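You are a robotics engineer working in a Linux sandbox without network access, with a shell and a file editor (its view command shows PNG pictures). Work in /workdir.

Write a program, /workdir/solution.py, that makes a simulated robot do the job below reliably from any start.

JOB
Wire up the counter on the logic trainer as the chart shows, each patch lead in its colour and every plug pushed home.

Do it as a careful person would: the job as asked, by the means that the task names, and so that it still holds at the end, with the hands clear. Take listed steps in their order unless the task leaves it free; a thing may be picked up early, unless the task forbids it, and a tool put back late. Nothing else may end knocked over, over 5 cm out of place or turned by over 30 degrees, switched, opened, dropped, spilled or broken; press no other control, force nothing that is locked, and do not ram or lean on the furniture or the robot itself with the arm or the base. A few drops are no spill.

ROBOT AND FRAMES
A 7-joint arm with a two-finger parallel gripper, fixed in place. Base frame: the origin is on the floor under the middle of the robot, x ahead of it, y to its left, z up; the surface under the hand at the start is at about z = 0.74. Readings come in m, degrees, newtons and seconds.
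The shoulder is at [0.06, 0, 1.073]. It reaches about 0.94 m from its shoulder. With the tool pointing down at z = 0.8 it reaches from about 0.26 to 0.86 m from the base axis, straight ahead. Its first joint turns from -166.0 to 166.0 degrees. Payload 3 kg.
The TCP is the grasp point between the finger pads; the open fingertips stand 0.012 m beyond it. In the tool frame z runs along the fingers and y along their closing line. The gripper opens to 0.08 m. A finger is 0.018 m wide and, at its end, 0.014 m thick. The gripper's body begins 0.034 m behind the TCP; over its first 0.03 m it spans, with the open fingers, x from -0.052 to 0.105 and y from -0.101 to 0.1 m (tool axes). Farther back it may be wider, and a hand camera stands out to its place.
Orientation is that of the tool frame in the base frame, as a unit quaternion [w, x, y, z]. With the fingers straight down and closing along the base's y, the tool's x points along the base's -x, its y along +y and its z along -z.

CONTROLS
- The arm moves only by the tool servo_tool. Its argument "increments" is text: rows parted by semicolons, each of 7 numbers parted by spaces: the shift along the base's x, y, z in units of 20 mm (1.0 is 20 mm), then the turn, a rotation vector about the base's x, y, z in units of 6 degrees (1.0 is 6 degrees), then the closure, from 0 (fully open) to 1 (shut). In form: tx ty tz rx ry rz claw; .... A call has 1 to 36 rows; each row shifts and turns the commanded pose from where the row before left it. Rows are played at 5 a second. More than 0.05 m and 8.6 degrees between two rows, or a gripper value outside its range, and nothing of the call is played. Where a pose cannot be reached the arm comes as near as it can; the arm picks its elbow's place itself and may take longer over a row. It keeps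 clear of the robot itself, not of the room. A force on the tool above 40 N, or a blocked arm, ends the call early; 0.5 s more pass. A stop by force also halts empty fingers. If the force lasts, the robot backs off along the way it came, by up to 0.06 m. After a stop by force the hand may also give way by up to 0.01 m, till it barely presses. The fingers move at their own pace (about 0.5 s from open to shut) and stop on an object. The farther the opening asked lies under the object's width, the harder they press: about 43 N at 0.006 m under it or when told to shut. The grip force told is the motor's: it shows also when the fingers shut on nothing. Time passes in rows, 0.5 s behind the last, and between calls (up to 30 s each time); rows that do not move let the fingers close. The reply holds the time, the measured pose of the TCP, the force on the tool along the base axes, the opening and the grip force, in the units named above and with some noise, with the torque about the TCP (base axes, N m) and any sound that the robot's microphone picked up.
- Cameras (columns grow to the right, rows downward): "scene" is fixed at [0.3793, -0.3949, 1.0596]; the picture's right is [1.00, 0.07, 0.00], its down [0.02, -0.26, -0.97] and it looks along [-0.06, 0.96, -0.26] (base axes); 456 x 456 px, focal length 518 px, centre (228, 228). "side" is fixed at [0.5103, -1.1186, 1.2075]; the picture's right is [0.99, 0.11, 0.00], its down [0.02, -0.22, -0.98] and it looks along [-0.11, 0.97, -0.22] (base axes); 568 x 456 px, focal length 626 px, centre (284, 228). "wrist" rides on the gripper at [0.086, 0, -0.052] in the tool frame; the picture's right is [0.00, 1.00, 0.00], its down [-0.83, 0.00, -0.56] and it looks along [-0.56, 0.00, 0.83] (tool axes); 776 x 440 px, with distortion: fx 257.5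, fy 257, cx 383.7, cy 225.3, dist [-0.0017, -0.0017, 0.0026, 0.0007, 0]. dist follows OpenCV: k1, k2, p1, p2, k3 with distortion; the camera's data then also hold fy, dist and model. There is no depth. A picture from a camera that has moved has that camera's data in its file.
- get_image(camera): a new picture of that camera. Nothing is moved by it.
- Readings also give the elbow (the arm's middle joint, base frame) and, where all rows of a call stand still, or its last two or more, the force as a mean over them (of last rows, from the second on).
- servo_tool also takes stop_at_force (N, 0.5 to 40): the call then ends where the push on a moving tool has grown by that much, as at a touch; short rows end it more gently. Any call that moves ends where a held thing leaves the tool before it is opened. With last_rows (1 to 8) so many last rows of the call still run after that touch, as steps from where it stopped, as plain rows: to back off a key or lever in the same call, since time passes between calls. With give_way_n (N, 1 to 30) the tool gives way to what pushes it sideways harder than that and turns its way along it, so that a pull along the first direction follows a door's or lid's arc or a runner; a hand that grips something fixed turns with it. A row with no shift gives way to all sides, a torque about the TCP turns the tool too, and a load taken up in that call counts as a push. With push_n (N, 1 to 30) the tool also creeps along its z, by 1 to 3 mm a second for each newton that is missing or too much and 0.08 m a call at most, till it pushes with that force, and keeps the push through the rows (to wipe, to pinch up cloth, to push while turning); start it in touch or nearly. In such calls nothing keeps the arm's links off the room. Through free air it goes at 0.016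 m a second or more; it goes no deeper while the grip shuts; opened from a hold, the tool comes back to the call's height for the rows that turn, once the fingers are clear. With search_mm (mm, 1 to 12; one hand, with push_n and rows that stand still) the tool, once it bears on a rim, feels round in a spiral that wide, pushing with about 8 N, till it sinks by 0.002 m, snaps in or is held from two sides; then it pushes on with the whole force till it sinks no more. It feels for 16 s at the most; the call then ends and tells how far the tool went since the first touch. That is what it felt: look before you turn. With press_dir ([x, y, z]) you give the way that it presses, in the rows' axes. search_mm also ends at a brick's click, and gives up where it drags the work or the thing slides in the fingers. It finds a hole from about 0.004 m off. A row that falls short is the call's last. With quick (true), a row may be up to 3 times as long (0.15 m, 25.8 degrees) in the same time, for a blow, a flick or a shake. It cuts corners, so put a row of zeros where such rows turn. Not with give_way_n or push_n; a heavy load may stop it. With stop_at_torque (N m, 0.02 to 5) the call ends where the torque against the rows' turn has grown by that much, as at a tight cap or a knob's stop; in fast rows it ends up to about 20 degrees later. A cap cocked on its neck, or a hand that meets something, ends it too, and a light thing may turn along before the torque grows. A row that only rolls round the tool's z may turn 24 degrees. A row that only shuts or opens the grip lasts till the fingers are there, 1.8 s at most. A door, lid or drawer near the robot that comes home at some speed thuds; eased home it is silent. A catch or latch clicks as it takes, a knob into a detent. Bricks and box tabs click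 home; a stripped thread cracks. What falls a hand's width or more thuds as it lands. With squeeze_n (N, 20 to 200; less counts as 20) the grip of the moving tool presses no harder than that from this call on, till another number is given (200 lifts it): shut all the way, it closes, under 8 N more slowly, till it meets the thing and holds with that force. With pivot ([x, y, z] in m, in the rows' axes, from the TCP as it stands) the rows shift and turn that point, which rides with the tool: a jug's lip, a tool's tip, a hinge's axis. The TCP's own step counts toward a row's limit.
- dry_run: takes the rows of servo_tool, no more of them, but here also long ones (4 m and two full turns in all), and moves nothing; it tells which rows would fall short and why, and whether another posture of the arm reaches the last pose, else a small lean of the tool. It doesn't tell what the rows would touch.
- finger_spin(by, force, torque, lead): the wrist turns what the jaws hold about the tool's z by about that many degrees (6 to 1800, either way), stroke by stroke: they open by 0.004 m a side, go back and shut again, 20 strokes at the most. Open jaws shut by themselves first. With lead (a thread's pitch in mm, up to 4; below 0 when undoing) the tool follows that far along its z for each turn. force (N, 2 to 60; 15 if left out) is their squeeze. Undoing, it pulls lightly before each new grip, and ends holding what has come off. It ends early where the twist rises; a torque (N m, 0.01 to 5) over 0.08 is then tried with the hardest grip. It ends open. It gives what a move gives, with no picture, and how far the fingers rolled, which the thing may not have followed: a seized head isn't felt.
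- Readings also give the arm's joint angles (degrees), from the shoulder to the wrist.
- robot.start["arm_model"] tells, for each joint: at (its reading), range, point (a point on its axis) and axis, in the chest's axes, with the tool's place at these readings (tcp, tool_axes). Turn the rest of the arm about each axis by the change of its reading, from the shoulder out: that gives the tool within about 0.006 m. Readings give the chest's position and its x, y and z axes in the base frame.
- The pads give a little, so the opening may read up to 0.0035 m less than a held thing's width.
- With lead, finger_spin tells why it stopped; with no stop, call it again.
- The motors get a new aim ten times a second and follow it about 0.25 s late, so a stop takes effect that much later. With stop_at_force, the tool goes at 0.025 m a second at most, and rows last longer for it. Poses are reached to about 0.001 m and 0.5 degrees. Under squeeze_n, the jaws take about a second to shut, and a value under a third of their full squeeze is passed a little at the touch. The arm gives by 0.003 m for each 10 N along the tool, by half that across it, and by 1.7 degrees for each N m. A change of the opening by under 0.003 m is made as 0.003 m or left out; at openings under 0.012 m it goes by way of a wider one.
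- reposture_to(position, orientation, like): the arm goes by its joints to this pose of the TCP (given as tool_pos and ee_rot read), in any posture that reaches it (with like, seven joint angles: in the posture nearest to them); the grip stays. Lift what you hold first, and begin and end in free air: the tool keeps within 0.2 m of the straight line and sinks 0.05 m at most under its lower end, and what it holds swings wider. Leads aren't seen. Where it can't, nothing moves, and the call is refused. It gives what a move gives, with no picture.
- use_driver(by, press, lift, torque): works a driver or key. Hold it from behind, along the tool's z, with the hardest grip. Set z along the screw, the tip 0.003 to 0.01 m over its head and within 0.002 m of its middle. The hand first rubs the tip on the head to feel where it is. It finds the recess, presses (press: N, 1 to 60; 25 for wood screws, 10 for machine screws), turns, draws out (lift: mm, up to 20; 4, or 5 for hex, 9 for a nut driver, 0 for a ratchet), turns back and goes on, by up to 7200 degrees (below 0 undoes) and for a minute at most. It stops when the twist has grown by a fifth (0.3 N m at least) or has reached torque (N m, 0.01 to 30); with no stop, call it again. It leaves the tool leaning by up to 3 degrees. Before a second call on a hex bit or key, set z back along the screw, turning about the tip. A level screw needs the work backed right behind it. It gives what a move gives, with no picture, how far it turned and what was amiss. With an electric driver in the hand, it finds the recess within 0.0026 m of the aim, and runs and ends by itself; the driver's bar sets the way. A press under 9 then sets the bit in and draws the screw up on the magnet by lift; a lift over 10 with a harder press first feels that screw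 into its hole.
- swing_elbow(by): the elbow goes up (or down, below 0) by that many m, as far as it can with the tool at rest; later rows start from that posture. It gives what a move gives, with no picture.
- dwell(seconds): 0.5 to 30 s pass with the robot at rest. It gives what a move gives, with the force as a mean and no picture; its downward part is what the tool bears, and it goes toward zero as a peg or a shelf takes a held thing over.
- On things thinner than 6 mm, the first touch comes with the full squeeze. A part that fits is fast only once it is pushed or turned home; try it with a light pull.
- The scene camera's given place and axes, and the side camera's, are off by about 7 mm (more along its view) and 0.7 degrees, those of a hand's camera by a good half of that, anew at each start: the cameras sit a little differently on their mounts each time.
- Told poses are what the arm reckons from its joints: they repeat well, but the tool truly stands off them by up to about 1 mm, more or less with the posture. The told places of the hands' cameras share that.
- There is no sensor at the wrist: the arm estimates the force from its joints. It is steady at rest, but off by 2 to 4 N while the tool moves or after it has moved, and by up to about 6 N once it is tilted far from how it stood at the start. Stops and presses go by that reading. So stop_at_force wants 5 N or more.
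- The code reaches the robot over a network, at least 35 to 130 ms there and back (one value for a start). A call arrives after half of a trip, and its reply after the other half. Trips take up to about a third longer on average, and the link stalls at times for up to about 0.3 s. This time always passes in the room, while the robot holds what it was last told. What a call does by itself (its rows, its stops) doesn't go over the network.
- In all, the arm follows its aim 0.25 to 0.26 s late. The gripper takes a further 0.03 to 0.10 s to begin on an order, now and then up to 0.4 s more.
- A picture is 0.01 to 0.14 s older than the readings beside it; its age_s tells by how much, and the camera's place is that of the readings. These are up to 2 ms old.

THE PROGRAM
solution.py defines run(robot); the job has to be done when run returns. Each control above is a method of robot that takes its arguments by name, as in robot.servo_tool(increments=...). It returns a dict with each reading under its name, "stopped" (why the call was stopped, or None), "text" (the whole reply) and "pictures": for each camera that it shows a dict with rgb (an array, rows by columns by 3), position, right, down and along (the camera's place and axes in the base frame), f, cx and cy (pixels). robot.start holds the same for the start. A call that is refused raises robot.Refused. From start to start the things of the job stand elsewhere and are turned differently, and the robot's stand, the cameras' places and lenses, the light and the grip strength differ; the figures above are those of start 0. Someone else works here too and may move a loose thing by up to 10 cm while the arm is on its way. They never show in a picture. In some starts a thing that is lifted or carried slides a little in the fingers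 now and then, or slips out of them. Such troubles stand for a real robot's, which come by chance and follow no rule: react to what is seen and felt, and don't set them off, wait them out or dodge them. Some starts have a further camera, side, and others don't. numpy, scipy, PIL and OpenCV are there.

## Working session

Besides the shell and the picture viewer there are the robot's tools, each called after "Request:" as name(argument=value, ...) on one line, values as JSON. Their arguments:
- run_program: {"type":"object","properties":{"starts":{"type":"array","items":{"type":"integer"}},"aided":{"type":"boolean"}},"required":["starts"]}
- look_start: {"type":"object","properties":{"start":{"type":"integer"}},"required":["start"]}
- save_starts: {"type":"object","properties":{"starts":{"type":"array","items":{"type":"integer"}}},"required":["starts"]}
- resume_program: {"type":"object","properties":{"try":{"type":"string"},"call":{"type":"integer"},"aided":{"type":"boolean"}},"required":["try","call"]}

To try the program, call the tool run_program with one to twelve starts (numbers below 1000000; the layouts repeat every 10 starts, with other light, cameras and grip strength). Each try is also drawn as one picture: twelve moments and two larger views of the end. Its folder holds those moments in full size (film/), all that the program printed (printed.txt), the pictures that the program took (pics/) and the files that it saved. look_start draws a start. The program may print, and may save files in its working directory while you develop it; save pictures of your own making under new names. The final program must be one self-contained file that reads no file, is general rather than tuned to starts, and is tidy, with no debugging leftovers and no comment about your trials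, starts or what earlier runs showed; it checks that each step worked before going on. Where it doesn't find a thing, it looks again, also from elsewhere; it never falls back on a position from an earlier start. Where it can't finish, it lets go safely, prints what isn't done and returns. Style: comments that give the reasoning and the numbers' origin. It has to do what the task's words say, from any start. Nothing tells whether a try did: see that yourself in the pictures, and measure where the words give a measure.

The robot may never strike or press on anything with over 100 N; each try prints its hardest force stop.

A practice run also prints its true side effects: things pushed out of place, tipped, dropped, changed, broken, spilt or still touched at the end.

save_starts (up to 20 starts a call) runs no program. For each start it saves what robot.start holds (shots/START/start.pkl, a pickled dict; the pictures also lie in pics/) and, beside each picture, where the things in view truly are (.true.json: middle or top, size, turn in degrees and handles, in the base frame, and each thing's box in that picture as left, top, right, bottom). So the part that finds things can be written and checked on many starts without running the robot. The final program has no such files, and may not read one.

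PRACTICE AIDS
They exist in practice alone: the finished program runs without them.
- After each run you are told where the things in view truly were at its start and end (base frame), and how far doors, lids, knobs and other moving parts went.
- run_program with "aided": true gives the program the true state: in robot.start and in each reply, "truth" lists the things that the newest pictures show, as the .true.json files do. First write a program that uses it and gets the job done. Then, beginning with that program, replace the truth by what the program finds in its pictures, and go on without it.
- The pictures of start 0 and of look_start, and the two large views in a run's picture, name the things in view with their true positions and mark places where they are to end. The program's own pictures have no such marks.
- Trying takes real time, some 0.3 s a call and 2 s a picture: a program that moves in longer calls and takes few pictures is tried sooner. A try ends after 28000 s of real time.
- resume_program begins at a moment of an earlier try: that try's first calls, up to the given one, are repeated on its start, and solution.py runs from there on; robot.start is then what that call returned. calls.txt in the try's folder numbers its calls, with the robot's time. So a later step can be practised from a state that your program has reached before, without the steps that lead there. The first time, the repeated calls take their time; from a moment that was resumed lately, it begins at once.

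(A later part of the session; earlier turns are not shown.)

```bash
cd /workdir; cat src/a_base.py; cat src/x_dbg.py; cat build.sh
```

```text
import contextlib
import itertools

import cv2
import numpy as np
from scipy.optimize import least_squares
from scipy.spatial.transform import Rotation
from scipy.stats import theilslopes

# Lengths are in mm and angles in degrees. Once the trainer is found, all places are in its frame:
# origin in the middle of the panel, x to the right, y towards the chart, z up from the panel's face.
UP = np.array([0.0, 0.0, 1.0])

# The trainer, measured in calibrated pictures of its panel.
SOCKETS = {'SLOW': (-112, 45), 'FAST': (-112, 12), 'OUT': (-112, -55), 'CLK': (-58, 45),
           'CLEAR': (-58, -19), 'CARRY': (-58, -55), 'Q1': (-14, 45), 'Q2': (-14, 12),
           'Q4': (-14, -21), 'Q8': (-14, -55), '8': (32, -55), '4': (61, -55), '2': (90, -55),
           '1': (119, -55)}
SOCKETS = {name: np.array([x, y, 0.0]) for name, (x, y) in SOCKETS.items()}
BUTTON = np.array([-112.0, -35.0, 0.0])
HALF = np.array([140.0, 85.0])      # half the case's length and depth
TABLE = -34.0                       # the table top lies the case's height under the panel
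PANEL_HEIGHT = 740 - TABLE          # base frame, to within a few mm
SHOULDER = np.array([60.0, 0.0, 1073.0])    # base frame


class Trouble(Exception):
    """A step did not work; the caller looks again and starts the step over."""


def unit(v):
    return v / np.maximum(np.linalg.norm(v, axis=-1, keepdims=True), 1e-9)


def azimuth(v):
    return np.degrees(np.arctan2(v[1], v[0]))


def wrap(angle):
    return (angle + 180) % 360 - 180


def level(angle):
    """The level unit vector of that azimuth."""
    return np.array([np.cos(np.radians(angle)), np.sin(np.radians(angle)), 0.0])


def turn(vector):
    """The rotation matrix of a rotation vector in degrees."""
    return Rotation.from_rotvec(vector, degrees=True).as_matrix()


def hand(side, lean=0.0):
    """Axes of a hand that points down, with its camera (+x) at the azimuth side. A positive lean
    swings the fingers towards that azimuth, which lifts the camera."""
    x = level(side)
    y = np.cross(-UP, x)
    return turn(y * lean) @ np.column_stack([x, y, -UP])


def side_and_tilt(axes):
    """Splits the hand's axes into the azimuth of its camera and a tilt (a rotation vector)."""
    pivot = np.cross(-UP, axes[:, 2])
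    tilt = unit(pivot) * np.degrees(np.arctan2(np.linalg.norm(pivot), -axes[2, 2]))
    return azimuth(turn(-tilt) @ axes[:, 0]), tilt


class Frame:
    """A level frame, given by its origin and its yaw in the base frame."""

    def __init__(self, origin=(0, 0, 0), yaw=0.0):
        self.origin, self.yaw, self.axes = np.array(origin, float), yaw, turn(UP * yaw)

    def to_base(self, points):
        return self.origin + points @ self.axes.T

    def from_base(self, points):
        return (points - self.origin) @ self.axes


class Arm:
    """Moves the tool, and tells its readings, in a frame of choice."""

    def __init__(self, robot):
        self.robot, self.frame = robot, Frame()
        self.opening, self.heard = 80.0, ''
        self.note(robot.start)
        camera = View(robot.start['pictures']['wrist'])
        self.camera = ((camera.place - self.place) @ self.axes, camera.axes @ self.axes)    # in the tool's frame

    def note(self, reading):
        w, x, y, z = reading['ee_rot']
        self.reading = reading
        self.pose = (np.array(reading['tool_pos']) * 1000, Rotation.from_quat([x, y, z, w]).as_matrix())
        self.heard += str(reading.get('heard') or '')

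    def picture(self):
        """A new wrist picture. The arm settles by a millimetre after a call, so its pose is taken
        anew from the camera's."""
        picture = self.robot.get_image(camera='wrist')['pictures']['wrist']
        camera = View(picture)
        axes = camera.axes.T @ self.camera[1]
        self.pose = (camera.place - axes @ self.camera[0], axes)
        return picture

    @property
    def place(self):
        return self.frame.from_base(self.pose[0])

    @property
    def axes(self):
        return self.frame.axes.T @ self.pose[1]

    @property
    def force(self):
        return np.array(self.reading['ft_force']) @ self.frame.axes

    @property
    def width(self):
        return self.reading['width'] * 1000

    def bearing(self, place):
        """Azimuth of a place as seen from the shoulder, base frame."""
        return azimuth(self.frame.to_base(place) - SHOULDER)

    def wrist_angle(self, place, side, near=-45.0):
        """The last joint's angle with the elbow straight up. Its range is -209..119, so of the
        equal angles the one nearest to -45 is best; the elbow's swing bridges the 32 degree gap."""
        return near + wrap(self.bearing(place) - (side + self.frame.yaw + 180) - near)

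    def easy_side(self):
        """The camera's azimuth that is nearest to its present one and leaves the last joint 24 degrees
        to either stop. Nearer to a stop, the elbow drifts until the first joint is at its own."""
        side = side_and_tilt(self.axes)[0]
        wrist = self.wrist_angle(self.place, side, self.reading['joint angles'][6])
        return side + wrist - np.clip(wrist, -185, 95)

    def in_reach(self, place):
        """A place drawn in until a hand that points down gets there. By the arm's model the wrist then
        stands 210 mm above it and 88 mm nearer, and at most 720 mm from the shoulder; 20 are spared."""
        out = self.frame.to_base(place) - SHOULDER
        reach = 88 + np.sqrt(700 ** 2 - (out[2] + 210) ** 2)
        return place - max(np.hypot(*out[:2]) - reach, 0) * level(azimuth(out) - self.frame.yaw)

    def play(self, steps, **options):
        """Plays (shift, rotation vector) steps; tells whether they all ran."""
        rows = [' '.join(f'{v:.4f}' for v in (*(self.frame.axes @ shift / 20),
                                              *(self.frame.axes @ spin / 6), 1 - self.opening / 80))
                for shift, spin in steps]
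        for first in range(0, len(rows), 36):
            self.note(self.robot.servo_tool(increments=';'.join(rows[first:first + 36]), **options))
            if self.reading['stopped']:
                return False
        return True

    def follow(self, poses, speed=150.0, ease=1, rest=0, **options):
        """Goes through (place, axes) poses in straight lines, rolling the way the wrist allows.
        Each shift is spread over ease rows, and rest rows of standing still come last."""
        place, axes = self.place, self.axes
        side, tilt = side_and_tilt(axes)
        wrist = self.wrist_angle(place, side, self.reading['joint angles'][6])
        shifts, spins = [], []
        for goal, goal_axes in poses:
            goal_side, goal_tilt = side_and_tilt(goal_axes)
            small = abs(wrap(goal_side - side)) < 20
            goal_wrist = self.wrist_angle(goal, goal_side, wrist if small else -45.0)
            roll = wrap(self.bearing(goal) - self.bearing(place)) - (goal_wrist - wrist)
            # A row lasts 0.2 s and may turn by 8.6 degrees.
            count = int(max(np.linalg.norm(goal - place) / (0.2 * speed),
                            np.hypot(roll, np.linalg.norm(goal_tilt - tilt)) / 8)) + 1
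            for share in np.arange(1, count + 1) / count:
                then = turn(tilt + (goal_tilt - tilt) * share) @ hand(side + roll * share)
                shifts.append((goal - place) / count)
                spins.append(Rotation.from_matrix(then @ axes.T).as_rotvec(degrees=True))
                axes = then
            place, side, tilt, wrist = goal, goal_side, goal_tilt, goal_wrist
        shifts = np.transpose([np.convolve(column, [1 / ease] * ease + [0] * rest) for column in np.transpose(shifts)])
        return self.play(itertools.zip_longest(shifts, spins, fillvalue=np.zeros(3)), **options)

    def move(self, place, axes=None, speed=150.0, **options):
        return self.follow([(np.array(place, float), self.axes if axes is None else axes)], speed, **options)

    def shift(self, by, speed=100.0, **options):
        """Shifts the commanded pose, which under a load lies ahead of the measured one."""
        count = int(np.linalg.norm(by) / (0.2 * speed)) + 1
        return self.play([(np.array(by) / count, np.zeros(3))] * count, **options)

    def grip(self, opening, **options):
        self.opening = opening
        self.shift(np.zeros(3), **options)

    def reposture(self, place, axes):
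        """Goes to a pose with the elbow straight up; rolling the tool in rows lets it wander."""
        x, y, z, w = Rotation.from_matrix(self.frame.axes @ axes).as_quat()
        like = [self.bearing(place), 10, 0, 120, 0, 50, self.wrist_angle(place, side_and_tilt(axes)[0])]
        try:
            self.note(self.robot.reposture_to(position=(self.frame.to_base(place) / 1000).tolist(),
                                              orientation=[w, x, y, z], like=[float(a) for a in like]))
        except self.robot.Refused:
            self.move(place, axes)


class View:
    """A picture with its camera's pose in a frame. The mount is the camera's error on the hand:
    a shift and a rotation vector in the camera's own axes."""

    def __init__(self, picture, frame=Frame(), mount=np.zeros(6)):
        self.picture, self.rgb = picture, picture['rgb']
        left, _, right = np.linalg.svd([picture['right'], picture['down'], picture['along']])
        told = left @ right
        self.place = frame.from_base(np.array(picture['position']) * 1000 + mount[:3] @ told)
        self.axes = turn(mount[3:]) @ told @ frame.axes
        self.focal = np.array([picture['f'], picture.get('fy', picture['f'])])
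        self.centre = np.array([picture['cx'], picture['cy']])
        self.dist = np.array(picture.get('dist', np.zeros(5)), float)

    def project(self, points):
        seen = (points - self.place) @ self.axes.T
        flat = np.clip(seen[..., :2] / np.maximum(seen[..., 2:], 1e-3), -3, 3)
        x, y = flat[..., 0], flat[..., 1]
        k1, k2, p1, p2, _ = self.dist
        r2 = x * x + y * y
        gain = 1 + k1 * r2 + k2 * r2 * r2
        return np.stack([x * gain + 2 * p1 * x * y + p2 * (r2 + 2 * x * x),
                         y * gain + 2 * p2 * x * y + p1 * (r2 + 2 * y * y)], -1) * self.focal + self.centre

    def sample(self, image, points):
        """The image's values at a (rows, columns, 3) array of points; zero outside the picture."""
        return cv2.remap(image, self.project(points).astype(np.float32), None, cv2.INTER_LINEAR)


def grid(middle, count, step):
    """Level square grid of points, count steps to each side; x runs along the rows."""
    ticks = np.arange(-count, count + 1) * step
    return middle + np.stack([*np.meshgrid(ticks, ticks), np.zeros((len(ticks), len(ticks)))], -1)


def ring_scores(view, middle, count, step):
    """How well a socket's printed ring (6.2 mm in radius) fits at each point of a level grid."""
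    margin = int(9 / step)
    radius = np.linalg.norm(grid(np.zeros(3), margin, step), axis=-1)
    ring = -np.exp(-((radius - 6.2) / 1.2) ** 2).astype(np.float32)
    mask = ((radius > 3.6) & (radius < 8.8)).astype(np.float32)
    plan = view.sample(view.rgb.mean(2, dtype=np.float32), grid(middle, count + margin, step))
    scores = cv2.matchTemplate(plan, ring, cv2.TM_CCOEFF_NORMED, mask=mask)
    return np.where(np.abs(scores) <= 1, scores, 0)


def locate_ring(view, near, reach):
    """The middle of the socket ring within reach of a place, or None."""
    step = 0.25
    count = int(reach / step)
    scores = ring_scores(view, near, count, step)
    row, column = np.unravel_index(scores.argmax(), scores.shape)
    if scores[row, column] < 0.7 or not (0 < row < 2 * count and 0 < column < 2 * count):
        return None
    peak = [(a - c) / (2 * (a + c - 2 * b) - 1e-9) for a, b, c in
            (scores[row, column - 1:column + 2], scores[row - 1:row + 2, column])]
    return near + step * np.array([column - count + peak[0], row - count + peak[1], 0])


def spot_trainer(view):
    """Searches a picture for the pattern of the sockets; gives its mean fit and the panel's frame."""
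    reach, rim = 400, 135          # mm searched to each side; the farthest socket from the middle
    size = 2 * reach + 1
    pattern = np.array(list(SOCKETS.values()))
    best = (0.0, Frame())
    # The camera may sit 15 mm off along its view, which makes the panel seem higher or lower.
    for height in PANEL_HEIGHT + np.array([-15, 0, 15]):
        middle = np.r_[view.place[:2] + view.axes[2, :2] * 250, height]
        scores = cv2.dilate(np.maximum(ring_scores(view, middle, reach + rim, 1.0), 0) ** 2, np.ones((5, 5)))
        for yaw in np.arange(0, 360, 1.5):
            corners = np.round(pattern @ turn(UP * yaw).T).astype(int)[:, :2] + rim
            fits = sum(scores[y:y + size, x:x + size] for x, y in corners) / len(pattern)
            row, column = np.unravel_index(fits.argmax(), fits.shape)
            if fits[row, column] > best[0]:
                best = (fits[row, column], Frame(middle + [column - reach, row - reach, 0], wrap(yaw)))
    return best


def adjust(pictures, frame, mount, reaches):
    """Fits the panel's frame and the camera's mount to the socket rings in the pictures."""
    for reach in reaches:
        sightings = []
        for picture in pictures:
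            view = View(picture, frame, mount)
            pairs = [(socket, locate_ring(view, socket, reach)) for socket in SOCKETS.values()]
            pairs = np.array([pair for pair in pairs if pair[1] is not None])
            if len(pairs):
                sightings.append((picture, pairs[:, 0], view.project(pairs[:, 1])))
        if sum(len(sockets) for _, sockets, _ in sightings) < 5 * len(pictures):
            raise Trouble('too few sockets are seen')

        def errors(x):
            # Weak pulls on the mount and on the panel's height keep them sane while there are few views.
            pulls = np.r_[x[4:] * [.1, .1, .05, .5, .5, .5], 0.2 * (x[2] - PANEL_HEIGHT)]
            return np.concatenate([(View(picture, Frame(x[:3], x[3]), x[4:]).project(sockets) - pixels).ravel()
                                   for picture, sockets, pixels in sightings] + [pulls])

        x = least_squares(errors, np.r_[frame.origin, frame.yaw, mount], loss='soft_l1', f_scale=0.5).x
        frame, mount = Frame(x[:3], x[3]), x[4:]
    return frame, mount

import time, pickle
_log=open('log.txt','w',buffering=1)
def log(*a): _log.write(' '.join(str(np.round(x,1).tolist() if isinstance(x,np.ndarray) else (round(float(x),2) if isinstance(x,(float,np.floating)) else x)) for x in a)+'\n')
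_SKIP=('text','truth','pictures','time_s','tool_pos','ee_rot','ft_force','torque','width','grasp_force','joint angles','elbow','chest position','chest axes',"joints allow a turn about the tool's z of",'mean force','stops so far')
class Spy:
    def __init__(s,r): s.r=r; s.start=r.start; s.Refused=r.Refused; s.arm=None; s.tag=('',''); s.truth=[]; s.n=0; s.pics=[]; s.t0=time.time()
    def __getattr__(s,name):
        f=getattr(s.r,name)
        def call(**kw):
            s.n+=1; o=f(**kw); s.truth=o.get('truth',s.truth)
            if name=='get_image' and s.arm:
                p=o['pictures'][kw['camera']]
                s.pics.append(dict(n=s.n,tag=s.tag,cam=kw['camera'],position=list(p['position']),truth=[t for t in o.get('truth',[]) if 'plug' in t['name']],frame=(s.arm.frame.origin,s.arm.frame.yaw),place=s.arm.place,axes=s.arm.axes,width=s.arm.width))
                pickle.dump(s.pics,open('pics.pkl','wb'))
            if 'tool_pos' in o and s.arm:
                old=s.arm.reading,s.arm.pose,s.arm.heard; s.arm.note(o); sd,tl=side_and_tilt(s.arm.axes)
                log(' ',s.n,name[:4],o['time_s'],s.arm.place,round(sd),round(np.linalg.norm(tl)),'F',s.arm.force,'w',s.arm.width,'q',np.round(o['joint angles']).astype(int).tolist(),f'{time.time()-s.t0:.0f}s',{k:v for k,v in kw.items() if k not in('increments','position','orientation','like')} or '',{k:str(v)[:150] for k,v in o.items() if k not in _SKIP and v} or '')
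                s.arm.reading,s.arm.pose,s.arm.heard=old
            return o
        return call
def true_plugs(arm,col):
    out=[]
    for t in arm.robot.truth:
        if t['name']==col+' patch plug':
            y,ti=np.radians(t['yaw']),np.radians(t.get('tilt',0))
            out.append((arm.frame.from_base(np.array(t['centre'])*1000),np.array([np.sin(y)*np.sin(ti),-np.cos(y)*np.sin(ti),-np.cos(ti)])@arm.frame.axes))
    return out
def inhand(a,col,tag=''):
    ps=true_plugs(a,col)
    if not ps: log('##',tag,'not seen'); return
    c,d=min(ps,key=lambda q:np.linalg.norm(q[0]-a.place))
    cl=a.axes.T@(c-a.place); dl=a.axes.T@d
    log('##',tag,'c',cl,'tilt',round(np.degrees(np.arccos(np.clip(dl[2],-1,1)))),'|',[(np.round(c).astype(int).tolist(),round(azimuth(d)),round(np.degrees(np.arcsin(-d[2])))) for c,d in ps])
    return cl,dl
def scene_(a,col,tag):
    a.robot.tag=(col,tag); a.robot.get_image(camera='scene'); inhand(a,col,tag)
#!/bin/bash
# build.sh [final | exp.py]
cd /workdir/src
if [ "$1" = final ]; then cat [a-w]_*.py | grep -v '#D$' | cat -s | python3 -c "
import sys,re
s=sys.stdin.read()
s=re.sub(r'\n+(?=(def |class ))','\n\n\n',s)
print(s.rstrip())" > ../solution.py
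elif [ -n "$1" ]; then cat [a-w]_*.py x_dbg.py ../dev/harness.py ../dev/$1 > ../solution.py
else cat [a-w]_*.py x_dbg.py > ../solution.py; fi
python3 -m py_compile ../solution.py && wc -l ../solution.py
```

```bash
cd /workdir; cat src/b_cal.py src/c_see.py src/e_bench.py
```

```text
def calibrate(arm):
    """From above a roughly known panel, sets the arm's frame on it; gives the camera's mount and the pictures."""
    arm.reposture(np.array([0, -60, 280]), hand(-90, 20))
    pictures = [arm.picture()]
    fit, frame = spot_trainer(View(pictures[0]))
    if fit < 0.3:       # from here the panel fits by over 0.5, and anything else by under 0.2
        raise Trouble('the trainer is not found')
    arm.frame, mount = adjust(pictures, frame, np.zeros(6), (10, 5))
    # Rolling the hand tells the camera's sideways error from the panel's place; leaning it and
    # changing the height tell the rest. Each view's fit foretells the rings of the next.
    for place, side, lean in (((0, -50, 110), -90, 25), ((20, 10, 90), -130, 0),
                              ((-40, -10, 90), 0, 0), ((0, -80, 100), 90, 0)):
        arm.move(place, hand(side, lean))
        pictures.append(arm.picture())
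        arm.frame, mount = adjust(pictures, arm.frame, mount, (13,))
    arm.frame, mount = adjust(pictures, arm.frame, mount, (5, 2.5))
    return mount, pictures


def find_trainer(arm):
    """Looks round till a few sockets are glimpsed and the calibration above them works; gives its result."""
    picture, first = arm.robot.start['pictures']['wrist'], arm.bearing(arm.place)
    for swing in (None, 0, -30, 30, -60, 60):
        if swing is not None:
            arm.frame = Frame()
            arm.move(np.r_[arm.place[:2], max(arm.place[2], 1000)])
            arm.reposture(SHOULDER + 450 * level(first + swing), hand(first + swing + 180, 10))
            picture = arm.picture()
        fit, arm.frame = spot_trainer(View(picture))
        # The panel faces the robot.
        if fit > 0.12 and abs(wrap(arm.frame.yaw + 90 - azimuth(arm.frame.origin - SHOULDER))) < 75:
            with contextlib.suppress(Trouble):
                return calibrate(arm)
    raise Trouble('the trainer is not found')


# Log colour ratios (red / green, blue / green) of the leads against the panel's white.
TINTS = {'red': (1.0, -0.1), 'yellow': (0.22, -0.95), 'green': (-0.53, -0.44), 'blue': (-0.43, 0.59)}
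NEUTRAL = np.array([0.03, -0.02])


def ramp(value, low, high):
    return np.clip((value - low) / (high - low), 0, 1)


def shades(rgb, white):
    """For each pixel its two log colour ratios and its log brightness, against the panel's white."""
    smooth = (cv2.GaussianBlur(rgb.astype(np.float32), (0, 0), 0.7) + 6) / np.float32(white + 6)
    return np.log(np.dstack([smooth[..., ::2] / smooth[..., 1:2], smooth.mean(2)]))


def likeness(rgb, white, colour):
    """For each pixel, from 0 to 1, how much it looks like a lead of that colour."""
    shade = shades(rgb, white)
    tint, light = shade[..., :2], shade[..., 2]
    if colour in TINTS:
        hue = unit(np.array(TINTS[colour]))
        along, across = tint @ hue, np.abs(tint @ [hue[1], -hue[0]])
        # The mat has the green lead's hue at 0.21, and blur spreads a bright colour over its ground;
        # this ramp puts the outline where a barrel has its true width.
        like = ramp(along, 0.37, 0.83 * (hue @ TINTS[colour])) * ramp(across / np.maximum(along, 0.1), 0.6, 0.35)
    else:
        like = ramp(np.linalg.norm(cv2.GaussianBlur(tint, (0, 0), 0.7) - NEUTRAL, axis=2), 0.19, 0.07)
        if colour == 'white':       # judged against its surroundings, as the hand's shadow halves the light
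            around = np.log((cv2.medianBlur(rgb, 75) + 6.0).mean(2) / (white + 6).mean())
            like *= ramp(light - around, 0.03, 0.45)
        else:
            like *= ramp(light, -0.15, -0.7)
    return like.astype(np.float32)


def hand_points(opening):
    """Points on the parts of the hand that come near things, in the tool's frame. The sizes are
    those given for the gripper; the camera is a 36 mm cube on a stalk."""
    def box(xs, ys, zs):
        return np.stack(np.meshgrid(*(np.linspace(a, b, int(abs(b - a) / 8) + 2) for a, b in (xs, ys, zs))), -1).reshape(-1, 3)

    half = opening / 2
    finger = np.vstack([box((-9, 9), (half, half + 14), (-12, 12)), box((-9, 9), (half + 5, half + 20), (-34, -20))])
    rest = np.vstack([box((-25, 25), (-100, 100), (-34, -42)), box((-52, -25), (-15, 15), (-45, -60)),
                      box((25, 70), (-10, 10), (-45, -53)), box((70, 106), (-18, 18), (-39, -75))])
    return np.vstack([finger, finger * [1, -1, 1]]), rest


def ink(view):
    """How much darker each pixel is than its surroundings: the print on the panel stands out."""
    grey = cv2.cvtColor(view.rgb, cv2.COLOR_RGB2GRAY)
    return np.clip(np.log((cv2.medianBlur(grey, 21) + 6.0) / (grey + 6.0)), 0, 0.5).astype(np.float32)


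class Bench:
    """What is known of the trainer and its surroundings, and the looks that keep it up to date."""

    def __init__(self, arm):
        self.arm = arm
        self.mount, pictures = find_trainer(arm)
        self.filled = {}        # socket: colour of the plug that is home in it
        self.misses = 0         # pictures in a row that should have shown the panel and did not
        views = [View(picture, arm.frame, self.mount) for picture in pictures]
        self.white = np.median(views[0].sample(views[0].rgb, grid(np.zeros(3), 20, 4.0)).reshape(-1, 3), 0)
        self.edges = {name: self.find_edge(views[0], level(outward), near, span) for name, outward, near, span in
                      (('chart', 90, 105, 120), ('wall', 180, 250, 170), ('front', -90, 110, 300))}
        # The panel's print, taken while no lead covers it, later tells whether the trainer has slid.
        self.spots = grid(np.zeros(3), 136, 1.0)[55:-55]
        seen = np.array([in_sight(view, self.spots) for view in views])
        self.print = (seen * [view.sample(ink(view), self.spots) for view in views]).sum(0) / np.maximum(seen.sum(0), 1)

    def find_edge(self, view, outward, near, span):
        """The line where the green mat ends in one direction, as a point and a normal in the base frame."""
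        across = np.cross(UP, outward)
        offsets, depths = np.arange(-span, span, 4.0), np.arange(near, near + 400.0)
        points = TABLE * UP + np.multiply.outer(depths, outward)[:, None] + np.multiply.outer(offsets, across)
        green = shades(view.rgb, self.white)[..., :2] @ np.float32(unit(np.array(TINTS['green'])))
        # The mat is green by 0.21. A stretch of 25 mm without it is more than a lead lying there.
        mat = view.sample(green, points) > 0.1
        beyond = np.lib.stride_tricks.sliding_window_view(mat, 25, axis=0).sum(-1) == 0
        slope, depth, _, _ = theilslopes(depths[beyond.argmax(0)], offsets, method='joint')
        frame = self.arm.frame
        return frame.to_base(depth * outward), frame.axes @ unit(outward - slope * across)

    def inside(self, edge, points):
        """How far points lie on the mat's side of an edge."""
        point, normal = self.edges[edge]
        return (point - self.arm.frame.to_base(points)) @ normal

    def keep_off(self, points, **margins):
        """Points moved until they are inside the named edges by these margins."""
        for edge, margin in margins.items():
            lack = np.maximum(margin - self.inside(edge, points), 0)
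            points = points - np.multiply.outer(lack, self.edges[edge][1] @ self.arm.frame.axes)
        return points

    def clearance(self, points):
        """Least distance of points from the case, the room's wall, the chart, the button and the plugs in place."""
        x, y, z = points.T
        beyond = np.abs(points - TABLE * UP) - np.r_[HALF, -TABLE]
        # The chart leans back by 20 degrees; 8 mm allow for the error of an edge.
        gaps = [np.linalg.norm(np.maximum(beyond, 0), axis=1) + np.minimum(beyond.max(1), 0),
                self.inside('wall', points) - 8,
                np.maximum((self.inside('chart', points) - 8) * 0.94 + (z - TABLE) * 0.34, np.abs(x) - 330)]
        for foot, height in [(BUTTON, 6)] + [(SOCKETS[name], TOP + 4) for name in self.filled]:
            gaps.append(np.hypot(np.hypot(x - foot[0], y - foot[1]), np.maximum(z - height, 0)) - BARREL)
        return np.min(gaps)

    def room(self, place, axes, opening):
        """The hand's least clearance as it comes down to a pose; the fingers may go 2 mm nearer."""
        fingers, rest = (place + points @ axes.T for points in hand_points(opening))
        if rest[:, 2].min() < TABLE + 3:
            return 0.0
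        return min(min(self.clearance(fingers + up * UP) + 2, self.clearance(rest + up * UP)) for up in (0, 15, 35))

    def match(self, picture, frame):
        """Fits the print to a picture, starting from a frame: (fit, the better frame, how far off it was)."""
        view = View(picture, frame, self.mount)
        seen = in_sight(view, self.spots)
        if seen.mean() < np.linalg.norm(view.place) / 1300:     # from afar, a strip of the print fits anywhere
            return None, frame, 0.0
        dark = ink(view)
        printed = seen & (self.print > 0.08)
        some = np.linspace(0, printed.sum() - 1, 1200).astype(int)
        spots, weights = self.spots[printed][some], self.print[printed][some]
        middle = spots.mean(0)

        def score(x, spread):
            angle, arms = np.radians(x[:, 2])[:, None, None], spots - middle
            moved = middle + arms * np.cos(angle) + np.cross(UP, arms) * np.sin(angle) + x[:, None] * [1, 1, 0]
            return view.sample(cv2.GaussianBlur(dark, (0, 0), (spread - 1) ** 2 + 0.5), moved) @ weights / (weights @ weights)

        x, fit = search(score, [0, 0, 0], [2.5, 2.5, 1.0], 9, 120)
        yaw = x[2] if abs(x[2]) > 0.6 else 0.0      # less is within the error of one view
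        origin = middle + x * [1, 1, 0] - turn(UP * yaw) @ middle
        return fit, Frame(frame.to_base(origin), frame.yaw + yaw), np.hypot(*x[:2]) + 3 * abs(yaw)

    def search_widely(self, picture):
        """A rough frame for a trainer that has moved by up to 130 mm and 45 degrees."""
        frame = self.arm.frame
        view = View(picture, frame, self.mount)
        points = grid(np.zeros(3), 145, 2.0)
        plan = view.sample(cv2.GaussianBlur(ink(view), (0, 0), 1.5), points)
        plan = (plan - cv2.blur(plan, (9, 9))) * in_sight(view, points)
        pattern = np.pad(cv2.blur(np.float32(self.print), (3, 3))[::2, ::2], ((40, 39), (12, 12)))
        best = (0.0, frame)
        for yaw in np.arange(-45, 45.1, 1.5):
            turned = cv2.warpAffine(pattern, cv2.getRotationMatrix2D((80, 80.5), -yaw, 1), (161, 161))
            _, score, _, (column, row) = cv2.minMaxLoc(cv2.matchTemplate(np.float32(plan), turned, cv2.TM_CCORR))
            if score > best[0]:
                best = (score, Frame(frame.to_base(2.0 * np.array([column - 65, row - 65, 0])), frame.yaw + yaw))
        return best[1]

    def look(self, tolerance=3.0):
        """Takes a picture, and moves the frame along if the trainer is off by more than tolerance mm."""
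        picture = self.arm.picture()
        fit, frame, off = self.match(picture, self.arm.frame)
        if fit is not None and fit < 0.5:       # a true match fits by 0.55 to 1.1, a false one by under 0.35
            (fit, frame, _), off = self.match(picture, self.search_widely(picture)), np.inf
        if fit is not None and fit > 0.5 and off > tolerance:
            log('## trainer slid' if off > 3 else '   track', self.arm.frame.from_base(frame.origin), frame.yaw - self.arm.frame.yaw, fit)  #D
            self.arm.frame = frame
        elif fit is not None and fit <= 0.5: log('## lost', fit)  #D
        if fit is not None:
            self.misses = 0 if fit > 0.5 else self.misses + 1
        return picture

    @property
    def lost(self):
        return self.misses > 2      # cords and the hand's shadow may spoil a picture or two

    def view(self, picture):
        return View(picture, self.arm.frame, self.mount)
```

```bash
cd /workdir; cat src/d_fit.py; cat dev/fake.py; cat dev/g.sh dev/f.sh; ls; ls tries 2>/dev/null | tail -30
```

```text
# A plug along its axis, from its middle, measured in close pictures: the pin (radius 1.8) ends at
# 24.5, the barrel spans -14..10, and a cone tapers from there to the cord (radius 1.7) at -24.
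TIP, FRONT, BACK, TAIL, BARREL = 24.5, 10.0, -14.0, -24.0, 5.8
TOP = FRONT - TAIL      # the height at which the cord leaves a plug that is home
# Marks on its outline: place along the axis, distance from it, and the face that bounds it there
# (0 the side, 1 and -1 the barrel's ends, 2 the tip).
BODY = np.array([(s, side * r, face) for side in (1, -1) for s, r, face in
                 [(s, BARREL, 0) for s in np.linspace(-12.5, 8.5, 7)]
                 + [(-17, 3.7, 0), (-20, 3.1, 0), (-23, 2.6, 0), (-27, 1.7, 0), (-31, 1.7, 0)]
                 + [(FRONT, r, 1) for r in (2.8, 3.5, 4.2, 4.9)] + [(BACK, r, -1) for r in (4.6, 5.1)]])
PIN = np.array([(s, r, 0) for s in (18.5, 20.5, 22.5) for r in (-1.7, 1.7)] + [(TIP, r, 2) for r in (-0.5, 0, 0.5)])
NOSE = np.array([(s, side * r, face) for side in (1, -1) for s, r, face in
                 [(s, BARREL, 0) for s in (-2, 1, 4, 7)] + [(FRONT, r, 1) for r in np.arange(2, 5.1, 0.5)]])
CORD, STEP = 265.0, 5.0     # the cord between its plugs, and the steps in which it is traced
FINGER_ROW = 300        # the fingers cover the wrist picture from about row 310 down


def ground(points, margin=0.0):
    """The height of the panel or of the table under these points."""
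    return np.where((np.abs(points[..., :2]) < HALF + margin).all(-1), 0, TABLE)


def in_sight(view, points):
    """Whether points are in the picture, above the fingers and not behind the trainer's case."""
    pixels = view.project(points)
    inside = ((pixels > 5) & (pixels < [view.rgb.shape[1] - 5, FINGER_ROW])).all(-1)
    ray = view.place - points
    at_panel = points + ray * (np.maximum(-points[..., 2:], 0) / ray[..., 2:])
    return inside & ~((points[..., 2] < 0) & (np.abs(at_panel[..., :2]) < HALF).all(-1))


def outline(view, marks, middles, axes, spread):
    """For each pose of a plug: places a little inside and outside of these marks on its outline as
    the camera sees it, and whether the barrel leaves them in sight."""
    middles, axes = middles[:, None], axes[:, None]
    s, r, face = marks.T[:, :, None]
    ray = middles + s * axes - view.place
    across = unit(np.cross(axes, ray))
    upward = np.cross(axes, across)                 # from the axis towards the camera
    lengthwise = np.cross(unit(ray), across)
    cos = (unit(ray) * axes).sum(-1, keepdims=True)
    sin = np.sqrt(1 - cos ** 2)
    rim = np.sqrt(BARREL ** 2 - r ** 2)
    points = middles + s * axes + r * across + (np.abs(face) == 1) * face * np.sign(cos) * rim * upward
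    points += (face == 2) * 2 * (lengthwise - axes)     # the tip is half a ball
    normals = unit(np.where(face == 0, r * across, face * rim * lengthwise + np.abs(cos) * r * across))
    step = normals * spread * (0.5 + 0.7 * np.linalg.norm(ray, axis=-1, keepdims=True) / view.focal[0])
    clear = (s >= BACK) | ((BACK - s) * sin > rim * np.abs(cos) + 0.5)
    return points - step, points + step, points - 0.7 * np.abs(r) * normals, clear[..., 0]


def plug_scores(views, likes, middles, axes, spread):
    """How well loose plugs at these poses fit the pictures, from 0 to 1."""
    total, count = 0.0, 0.0
    for view, like in zip(views, likes):
        inside, outside, core, weight = outline(view, BODY, middles, axes, spread)
        contrast = 0.7 * view.sample(like, inside) + 0.3 * view.sample(like, core) - view.sample(like, outside)
        # A cord can pass for one side of a barrel but not for both, so the weaker side counts most.
        left, right = np.split(contrast, 2, axis=1)
        both = 0.7 * np.minimum(left, right) + 0.3 * np.maximum(left, right)
        seen = in_sight(view, middles)
        fit = (np.tile(both, 2) * weight).sum(1) / weight.shape[1]
        total, count = total + seen * np.sqrt(np.maximum(fit, 0) + 0.01), count + seen
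    # It takes two pictures to fix a place, and a loose plug rests on the table or on the panel.
    ends = middles[:, None] + axes[:, None] * np.array([TIP, FRONT, BACK])[:, None]
    lowest = ends[..., 2] - np.linalg.norm(axes[:, :2], axis=1)[:, None] * [2, BARREL, BARREL]
    gap = (lowest - ground(ends)).min(1)
    return (total / np.maximum(count, 2)) ** 2 * (1 - 0.3 * ramp(gap, 3, 30)) * (1 - ramp(-gap, 1, 10))


def search(score, start, scatter, rounds, count=200):
    """Finds a maximum by drawing samples ever closer round the best ones; score also gets the
    outline's spread in pixels, which narrows as the samples do."""
    random = np.random.default_rng(0)
    mean, shape = np.array(start, float), np.diag(np.square(scatter))
    for spread in np.geomspace(2.5, 1.3, rounds):
        samples = random.multivariate_normal(mean, shape, count, method='cholesky')
        best = samples[np.argsort(score(samples, spread))[-count // 10:]]
        shape = 0.3 * shape + 0.7 * (best - mean).T @ (best - mean) / len(best)
        mean = best.mean(0)
    return mean, score(mean[None], spread)[0]


class Plug:
    """A plug's middle, the direction of its pin and how well that fits the pictures."""

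    def __init__(self, middle, axis, fit=0.0):
        self.middle, self.axis, self.fit = middle, unit(axis), fit

    def at(self, along):
        return self.middle + np.multiply.outer(along, self.axis)


def fit_plug(views, likes, guess, reach=3.0):
    """Refines a guess that is right to about reach mm and 15 degrees."""
    basis = np.linalg.svd(guess.axis[None])[2][1:]
    x, fit = search(lambda x, spread: plug_scores(views, likes, x[:, :3], unit(guess.axis + x[:, 3:] @ basis), spread),
                    [*guess.middle, 0, 0], [reach, reach, reach, 0.25, 0.25], 14)
    return Plug(x[:3], guess.axis + x[3:] @ basis, fit)


def agreement(views, likes, points):
    """How much the pictures agree on a colour at a grid of points: the least of two or more."""
    seen = np.array([in_sight(view, points) for view in views])
    colour = np.array([view.sample(like, points) for view, like in zip(views, likes)])
    return np.where(seen, colour, 1).min(0) * (seen.sum(0) >= 2) * (points[..., 2] > ground(points))


def find_plugs(views, likes, middle, reach):
    """All plugs of one colour within reach of a place, the best fitting first."""
    step = 2.0
    disc = cv2.getStructuringElement(cv2.MORPH_ELLIPSE, (5, 5)).astype(np.float32)
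    seeds = []
    # A barrel is where all views show the colour over a disc wider than a cord.
    for height in np.arange(TABLE + BARREL, 25, 8):
        points = grid(np.r_[middle[:2], height], int(reach / step), step)
        common = agreement(views, likes, points).astype(np.float32)
        thick = cv2.filter2D(common, -1, disc / disc.sum()) - 0.7 * cv2.blur(common, (15, 15))
        peaks = (thick > 0.15) & (thick == cv2.dilate(thick, np.ones((7, 7))))
        seeds += zip(thick[peaks], points[peaks])
    directions = np.array([level(a) * np.cos(dip) - UP * np.sin(dip) for dip in np.radians([0, 25, 50, 80])
                           for a in np.arange(0, 360, 15)])
    guesses = []
    for _, seed in sorted(seeds, key=lambda seed: -seed[0])[:40]:
        axes = np.tile(directions, (3, 1))
        middles = seed + axes * np.repeat([-4, 2, 8], len(directions))[:, None]
        scores = plug_scores(views, likes, middles, axes, 2.5)
        for way in (1, -1):     # a barrel looks much alike from both ends, so both ways are tried
            best = np.argmax(scores - (way * axes @ axes[scores.argmax()] < 0))
            guesses.append(Plug(middles[best], axes[best], scores[best]))
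    fitted, tried = [], []
    for guess in sorted(guesses, key=lambda plug: -plug.fit):
        if len(tried) < 12 and not any(np.linalg.norm(guess.middle - other.middle) < 12
                                       and guess.axis @ other.axis > 0.7 for other in tried):
            tried.append(guess)
            fitted.append(fit_plug(views, likes, guess))
    plugs = []
    for plug in sorted(fitted, key=lambda plug: -plug.fit):
        if all(np.linalg.norm(plug.at(np.linspace(-20, 15, 8))[:, None] - other.at(np.linspace(-20, 15, 8)), axis=2).min(1).mean() > 9
               for other in plugs):
            plugs.append(plug)
    return plugs


def swing_of(plug):
    """How far a held plug's pin is swung from the fingers' direction towards the camera."""
    return np.degrees(np.arctan2(plug.axis[0], plug.axis[2]))


def fit_held(view, shade, like, place, axes, anchor, along, slide, swings):
    """The plug between the fingers, in the tool's frame. One picture does not tell its distance, so
    the plug's point at along is taken to lie on a line: through anchor, in the direction slide."""
    shift, aside, swing = (v.ravel() for v in np.meshgrid(np.arange(-9, 9.1, 0.5), [-0.7, 0, 0.7], swings))
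    directions = np.column_stack([np.sin(np.radians(swing)), 0 * swing, np.cos(np.radians(swing))])
    middles = anchor + np.outer(shift, slide) + np.outer(aside, [0, 1, 0]) - along * directions
    features = np.dstack([shade * np.float32([2, 2, 1]), like])
    scores = -0.05 * (shift / 9) ** 2
    # The hand shades the plug and the pin is bare metal, so any change of shade counts as an edge.
    for marks, by_colour in ((BODY[BODY[:, 0] > TAIL], 0.4), (PIN, 0.0)):
        inside, outside, _, clear = outline(view, marks, place + middles @ axes.T, directions @ axes.T, 0.9)
        change = view.sample(features, inside) - view.sample(features, outside)
        edge = (1 - by_colour) * np.tanh(np.linalg.norm(change[..., :3], axis=2) / 0.35) + by_colour * change[..., 3]
        scores = scores + (edge * clear * np.where(marks[:, 2] > 0, 2, 1)).sum(1) / 52
    best = scores.argmax()
    return Plug(middles[best], directions[best], scores[best])


def fit_nose(shots, guess, slide):
    """An upright plug's middle in the tool's frame: a guess, moved sideways and in the direction slide
    till the front of the barrel fits all shots (view, the tool's place, its axes). The ground
    differs between the shots, so its edges drop out, and the fit repeats to 0.2 mm."""
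    shift, aside = (v.ravel() for v in np.meshgrid(np.arange(-6, 6, 0.1), np.arange(-1.8, 1.9, 0.15)))
    middles = guess * [1, 0, 1] + np.outer(shift, slide) + np.outer(aside, [0, 1, 0])
    scores = 0.0
    for view, place, axes in shots:
        inside, outside, _, _ = outline(view, NOSE, place + middles @ axes.T, np.tile(axes[:, 2], (len(shift), 1)), 0.9)
        image = cv2.GaussianBlur(view.rgb.astype(np.float32), (0, 0), 0.8)
        scores += np.sqrt(np.linalg.norm(view.sample(image, inside) - view.sample(image, outside), axis=2)).mean(1)
    return middles[scores.argmax()]


def pin_swing(shot, white, middle):
    """How far a nearly upright plug's pin is swung towards the camera, to about 2 degrees. The barrel
    hides the pin's root, and what shows of the pin grows by 0.2 mm for each degree."""
    view, place, axes = shot
    rim = place + axes @ (middle + [BARREL, 0, FRONT])
    ray = unit(rim - view.place)
    onward = unit(axes[:, 2] - ray * (ray @ axes[:, 2]))
    lengths, asides = np.arange(1, 14, 0.25), np.r_[-4:-2.9:0.5, 3:4.1:0.5, -1.5:1.6:0.5]
    points = rim + lengths[:, None, None] * onward + np.outer(asides, axes[:, 1])
    strip = view.sample(shades(view.rgb, white), points) * [2, 2, 1]
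    # The pin reaches as far as the strip's middle differs from the ground on both sides.
    left, right, pin = np.split(strip, [3, 6], axis=1)
    change = np.min([np.linalg.norm(pin - side.mean(1, keepdims=True), axis=2) for side in (left, right)], 0).mean(1)
    noise = np.percentile(change, 25)
    shown = lengths[np.cumsum(ramp(change, noise, max(np.median(change[:7]), noise + 0.02)) - 0.45).argmax()]
    swings = np.arange(-25, 26)
    angles = np.arccos(ray @ axes[:, 2]) + np.radians(swings)
    # The tip is a ball of 1.8 mm, and its last millimetre is too faint to show.
    return np.interp(shown + 1, (TIP - FRONT - 1.8) * np.sin(angles) + 1.8 - BARREL * np.cos(angles), swings)


def trace_cord(views, likes, start, direction, length):
    """Follows a cord from a plug's tail for as long as it is seen: points that are STEP apart.
    Of all ways on, the 150 that best keep to the colour in every picture are kept at each step."""
    window = np.ones((13, 13), np.uint8)        # wider than a cord, so that broad patches drop out
    lines = [cv2.GaussianBlur(like - 0.7 * cv2.morphologyEx(like, cv2.MORPH_OPEN, window), (0, 0), 1.0) for like in likes]
    random = np.random.default_rng(0)
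    paths = (start + random.normal(0, 1.2, (150, 3)))[:, None]
    ways, totals = np.tile(direction, (150, 1)), np.zeros(150)
    best = (0.0, paths[0])
    for _ in range(int(length / STEP)):
        onward = unit(ways[:, None] + random.normal(0, 0.3, (len(ways), 24, 3)))
        points = paths[:, -1:] + STEP * onward
        sunk = np.maximum(ground(points, 4) + 1.5 - points[..., 2], 0)      # 4 mm keep it off the case's dark wall
        seen = np.array([in_sight(view, points) for view in views])
        colour = np.array([view.sample(line, points) for view, line in zip(views, lines)])
        fit = (seen * np.sqrt(np.clip(colour, 0, 1))).sum(0) / np.maximum(seen.sum(0), 2)
        gains = fit ** 2 - 0.3 - 0.6 * (1 - (onward * ways[:, None]).sum(-1)) - 0.3 * sunk
        scores = (totals[:, None] + gains).ravel()
        order = np.argsort(-scores)
        _, firsts = np.unique(np.round(points.reshape(-1, 3)[order] / 1.5), axis=0, return_index=True)
        keep = order[np.sort(firsts)[:150]]
        paths = np.concatenate([paths[keep // 24], points.reshape(-1, 1, 3)[keep]], 1)
        ways, totals = onward.reshape(-1, 3)[keep], scores[keep]
        if totals[0] > best[0]:
            best = (totals[0], paths[0])
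    return best[1]
# dry test of the motion code with a stub robot: checks row limits and argument ranges
import sys,os; os.makedirs('/tmp/fk',exist_ok=True); os.chdir('/tmp/fk')
import numpy as np, json, glob, cv2
src=open('/workdir/solution.py').read(); exec(compile(src,'solution.py','exec'))
pic=json.load(open('/workdir/start0/pics/000_wrist.json')); pic['rgb']=cv2.imread('/workdir/start0/pics/000_wrist.png')[:,:,::-1].copy()
class R:
    class Refused(Exception): pass
    def __init__(s):
        s.p=np.array([0.3612,0.3239,1.0817]); s.R=Rotation.from_quat([0,1,0,0]); s.t=0; s.w=.08; s.q7=47
        s.start=s.out(); s.start['pictures']={'wrist':pic}; s.off=(np.array(pic['position'])-s.p)@s.R.as_matrix(); s.M=np.array([pic['right'],pic['down'],pic['along']])@s.R.as_matrix()
    def out(s,**k):
        x,y,z,w=s.R.as_quat(); return dict(tool_pos=s.p.tolist(),ee_rot=[w,x,y,z],ft_force=[0,0,0],width=s.w,stopped=None,time_s=round(s.t,1),**{'joint angles':[0]*6+[s.q7]})|k
    def servo_tool(s,increments,**k):
        rows=np.array([[float(v) for v in r.split()] for r in increments.split(';')]); assert 1<=len(rows)<=36
        assert k.get('push_n',1)<=30
        for r in rows:
            assert np.linalg.norm(r[:3])<2.5 and np.linalg.norm(r[3:6])*6<8.6,r
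            b=azimuth(s.p-[.06,0,0]); s.p=s.p+r[:3]*.02; s.R=Rotation.from_rotvec(r[3:6]*6,degrees=True)*s.R; s.w=max(.0108,.08*(1-r[6])); s.t+=.2
            s.q7+=wrap(azimuth(s.p-[.06,0,0])-b)-r[5]*6
        s.t+=.5
        if k.get('stop_at_force') in (8,10) and abs(rows[:,2].sum())<.01: s.p-=rows[:,:3].sum(0)*.02*.45; return s.out(stopped='force')
        if k.get('stop_at_force')==7:
            s.k=getattr(s,'k',0)+1; s.p[2]+=.008 if s.k%2 else .004; return s.out(stopped='force')
        if 'push_n' in k: s.p[2]-=.008
        return s.out(heard='snap') if 'push_n' in k else s.out()
    def reposture_to(s,position,orientation,like):
        s.p=np.array(position); w,x,y,z=orientation; s.R=Rotation.from_quat([x,y,z,w]); s.q7=like[6]; s.t+=4; return s.out()
    def get_image(s,camera):
        A=s.M@s.R.as_matrix().T
        return {'pictures':{camera:pic|dict(position=(s.p+s.R.as_matrix()@s.off).tolist(),right=A[0],down=A[1],along=A[2])}}
def find_trainer(arm):
    arm.frame=Frame([350,550,774],-48); return np.zeros(6),[pic]
Bench.look=lambda s,tolerance=3: s.arm.picture()
def find_plugs(views,likes,middle,reach): return [Plug(np.array([-100,-165,-28.]),level(-150),.9)]
pin_swing=lambda *a,c=itertools.cycle([0,-12,-10,15,14,1,0]): next(c)
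fit_nose=lambda shots,guess,slide: guess
locate_ring=lambda *a: None
Bench.find_edge=lambda s,v,o,n,sp:(s.arm.frame.to_base(o*(n+150 if o[1]>=0 else 230)),s.arm.frame.axes@o)
Scene.clutter=lambda s,c,m: np.zeros((0,3))
run(R())
#!/bin/bash
# g.sh run startpattern count [occurrence] : compact log from a pattern on, without joint angles
n=$(grep -n "$2" /workdir/runs/$1/log.txt | sed -n "${4:-1}p" | cut -d: -f1); sed -n "$n,\$p" /workdir/runs/$1/log.txt | grep -v '   track' | head -$3 | sed -e 's/ q \[[^]]*\]//' -e "s/{'stopped': .stopped in row \([0-9]*\)[^,}]*/STOP\1/" -e "s/, 'press_dir': \[0, 0, -1\]//" -e 's/ [0-9]*s / /' -e 's/ serv [0-9.]*//' -e "s/'out of reach, approached as far as the arm can'/REACH/" | cut -c1-150
#!/bin/bash
# f.sh run pattern offset count [occurrence]
n=$(grep -n "$2" /workdir/runs/$1/log.txt | sed -n "${5:-1}p" | cut -d: -f1); sed -n "$((n+$3)),+$4p" /workdir/runs/$1/log.txt | sed -e 's/ q \[[^]]*\]//' -e "s/{'stopped': .stopped in row \([0-9]*\).*/STOP\1/" -e "s/, 'press_dir': \[0, 0, -1\]//" -e 's/ [0-9]*s / /' -e 's/ serv [0-9.]*//' -e '/track/d' | cut -c1-180
__pycache__
build.sh
dev
pics
runs
shots
solution.py
src
start0
view
```

```bash
cd /workdir; grep -H '## pulled' runs/02[0-4]*/log.txt | cut -c1-160; ls runs | tail -12; cat dev/t43.py | head -30
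```

```text
runs/020_start48/log.txt:## pulled [1.8, -1.3, 9.4] [0.4, -3.6, -16.6] 
runs/020_start48/log.txt:## pulled [0.1, -2.3, 10.8] [0.7, -2.9, -15.5] 
runs/020_start48/log.txt:## pulled [0.7, -0.6, 11.0] [-1.8, -3.5, -14.1] 
runs/020_start53/log.txt:## pulled [-0.3, 0.8, 17.7] [-1.6, -3.6, -0.7] pop
runs/020_start53/log.txt:## pulled [0.2, 0.5, 18.2] [-2.2, -1.4, -0.8] pop
runs/021_start56/log.txt:## pulled [0.2, -0.5, 17.4] [-1.0, -1.7, 0.6] pop
runs/021_start57/log.txt:## pulled [0.2, 0.3, 16.8] [-0.2, 0.2, -0.8] pop
runs/021_start58/log.txt:## pulled [-1.0, -0.5, 17.5] [0.0, 0.3, -1.3] pop
runs/021_start58/log.txt:## pulled [-1.2, 1.2, 18.5] [-0.0, -0.5, -1.6] pop
runs/021_start62/log.txt:## pulled [0.4, -0.2, 17.1] [2.0, 0.2, 0.1] pop
runs/021_start62/log.txt:## pulled [-0.1, 0.6, 17.3] [1.4, -0.2, -0.9] pop
runs/021_start62/log.txt:## pulled [0.2, 0.2, 18.0] [1.6, 0.4, 0.4] pop
runs/021_start62/log.txt:## pulled [-0.6, 0.3, 18.5] [1.8, 0.2, 0.2] pop
runs/021_start62/log.txt:## pulled [-0.3, 0.9, 17.0] [1.2, 0.8, 1.4] pop
runs/021_start62/log.txt:## pulled [0.4, 0.1, 16.2] [1.6, 0.2, -0.7] pop
runs/024_start63/log.txt:## pulled [0.1, -0.1, 17.5] [-0.2, 0.2, 0.1] pop
runs/024_start63/log.txt:## pulled [-0.3, 0.4, 18.2] [-1.0, 1.0, -0.3] pop
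runs/024_start63/log.txt:## pulled [2.0, 1.3, 1.2] [0.2, 2.1, 1.9] 
runs/024_start65/log.txt:## pulled [-0.1, -0.4, 17.6] [0.6, 0.1, -0.5] pop
runs/024_start65/log.txt:## pulled [-0.0, 0.2, 16.9] [0.4, -1.4, -0.3] pop
runs/024_start65/log.txt:## pulled [1.1, -1.8, 2.0] [-1.7, -1.4, -1.9] 
runs/024_start65/log.txt:## pulled [-0.6, 0.1, 17.6] [1.3, -1.8, -1.5] pop
runs/024_start66/log.txt:## pulled [-0.4, 0.2, 17.5] [-1.3, -1.5, -1.5] pop
runs/024_start66/log.txt:## pulled [-0.3, 0.5, 17.6] [-0.6, -1.1, -1.6] pop
runs/024_start66/log.txt:## pulled [-0.5, 0.7, 17.6] [-0.4, -1.3, -0.2] pop
runs/024_start67/log.txt:## pulled [-0.6, 0.5, 17.0] [-1.6, 0.7, -2.0] pop
runs/024_start67/log.txt:## pulled [-0.3, 0.9, 16.7] [-1.8, -1.2, -0.3] pop
runs/024_start70/log.txt:## pulled [1.0, 0.0, 17.1] [-0.6, -0.4, -2.8] pop
runs/024_start71/log.txt:## pulled [-0.6, 0.2, 17.6] [-1.0, -1.0, -1.6] pop
runs/024_start71/log.txt:## pulled [-0.1, 0.3, 17.7] [-0.2, -0.2, -0.9] 
022_start57
023_start58
024_start63
024_start64
024_start65
024_start66
024_start67
024_start68
024_start69
024_start70
024_start71
024_start72
import re,glob,sys
for col,first in [a.split(':') for a in sys.argv[2:]]:
  print('==',col)
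  for run in sorted(sum([glob.glob('/workdir/runs/%s_*'%a) for a in sys.argv[1].split(',')],[])):
    L=open(run+'/log.txt').read().split('\n'); on=False; out=[]
    for l in L:
        if l.startswith('## ====='):
            if on: break
            on=l.split()[2:5]==[col,first,'0']
        if on:
            if l.startswith('## grasp'): out.append('g'+' '.join(l.split(']')[1].split()[1:4]))
            m=re.match(r'## (laid|before|upright|hover|up) c .*\| (.*)',l)
            if m:
                ps=[p for p in eval(m.group(2)) if p[0][2]<-10]
                if ps and not any(o.startswith(m.group(1)+':') for o in out): p=min(ps,key=lambda p:p[0][0]); out.append(f'{m.group(1)}:{p[0][0]},{p[0][1]} a{p[1]} d{p[2]}')
            if l.startswith('   seen'): out.append('L'+l.split('lane')[1].strip()[1:12])
    print(run[-2:],' | '.join(out))
```

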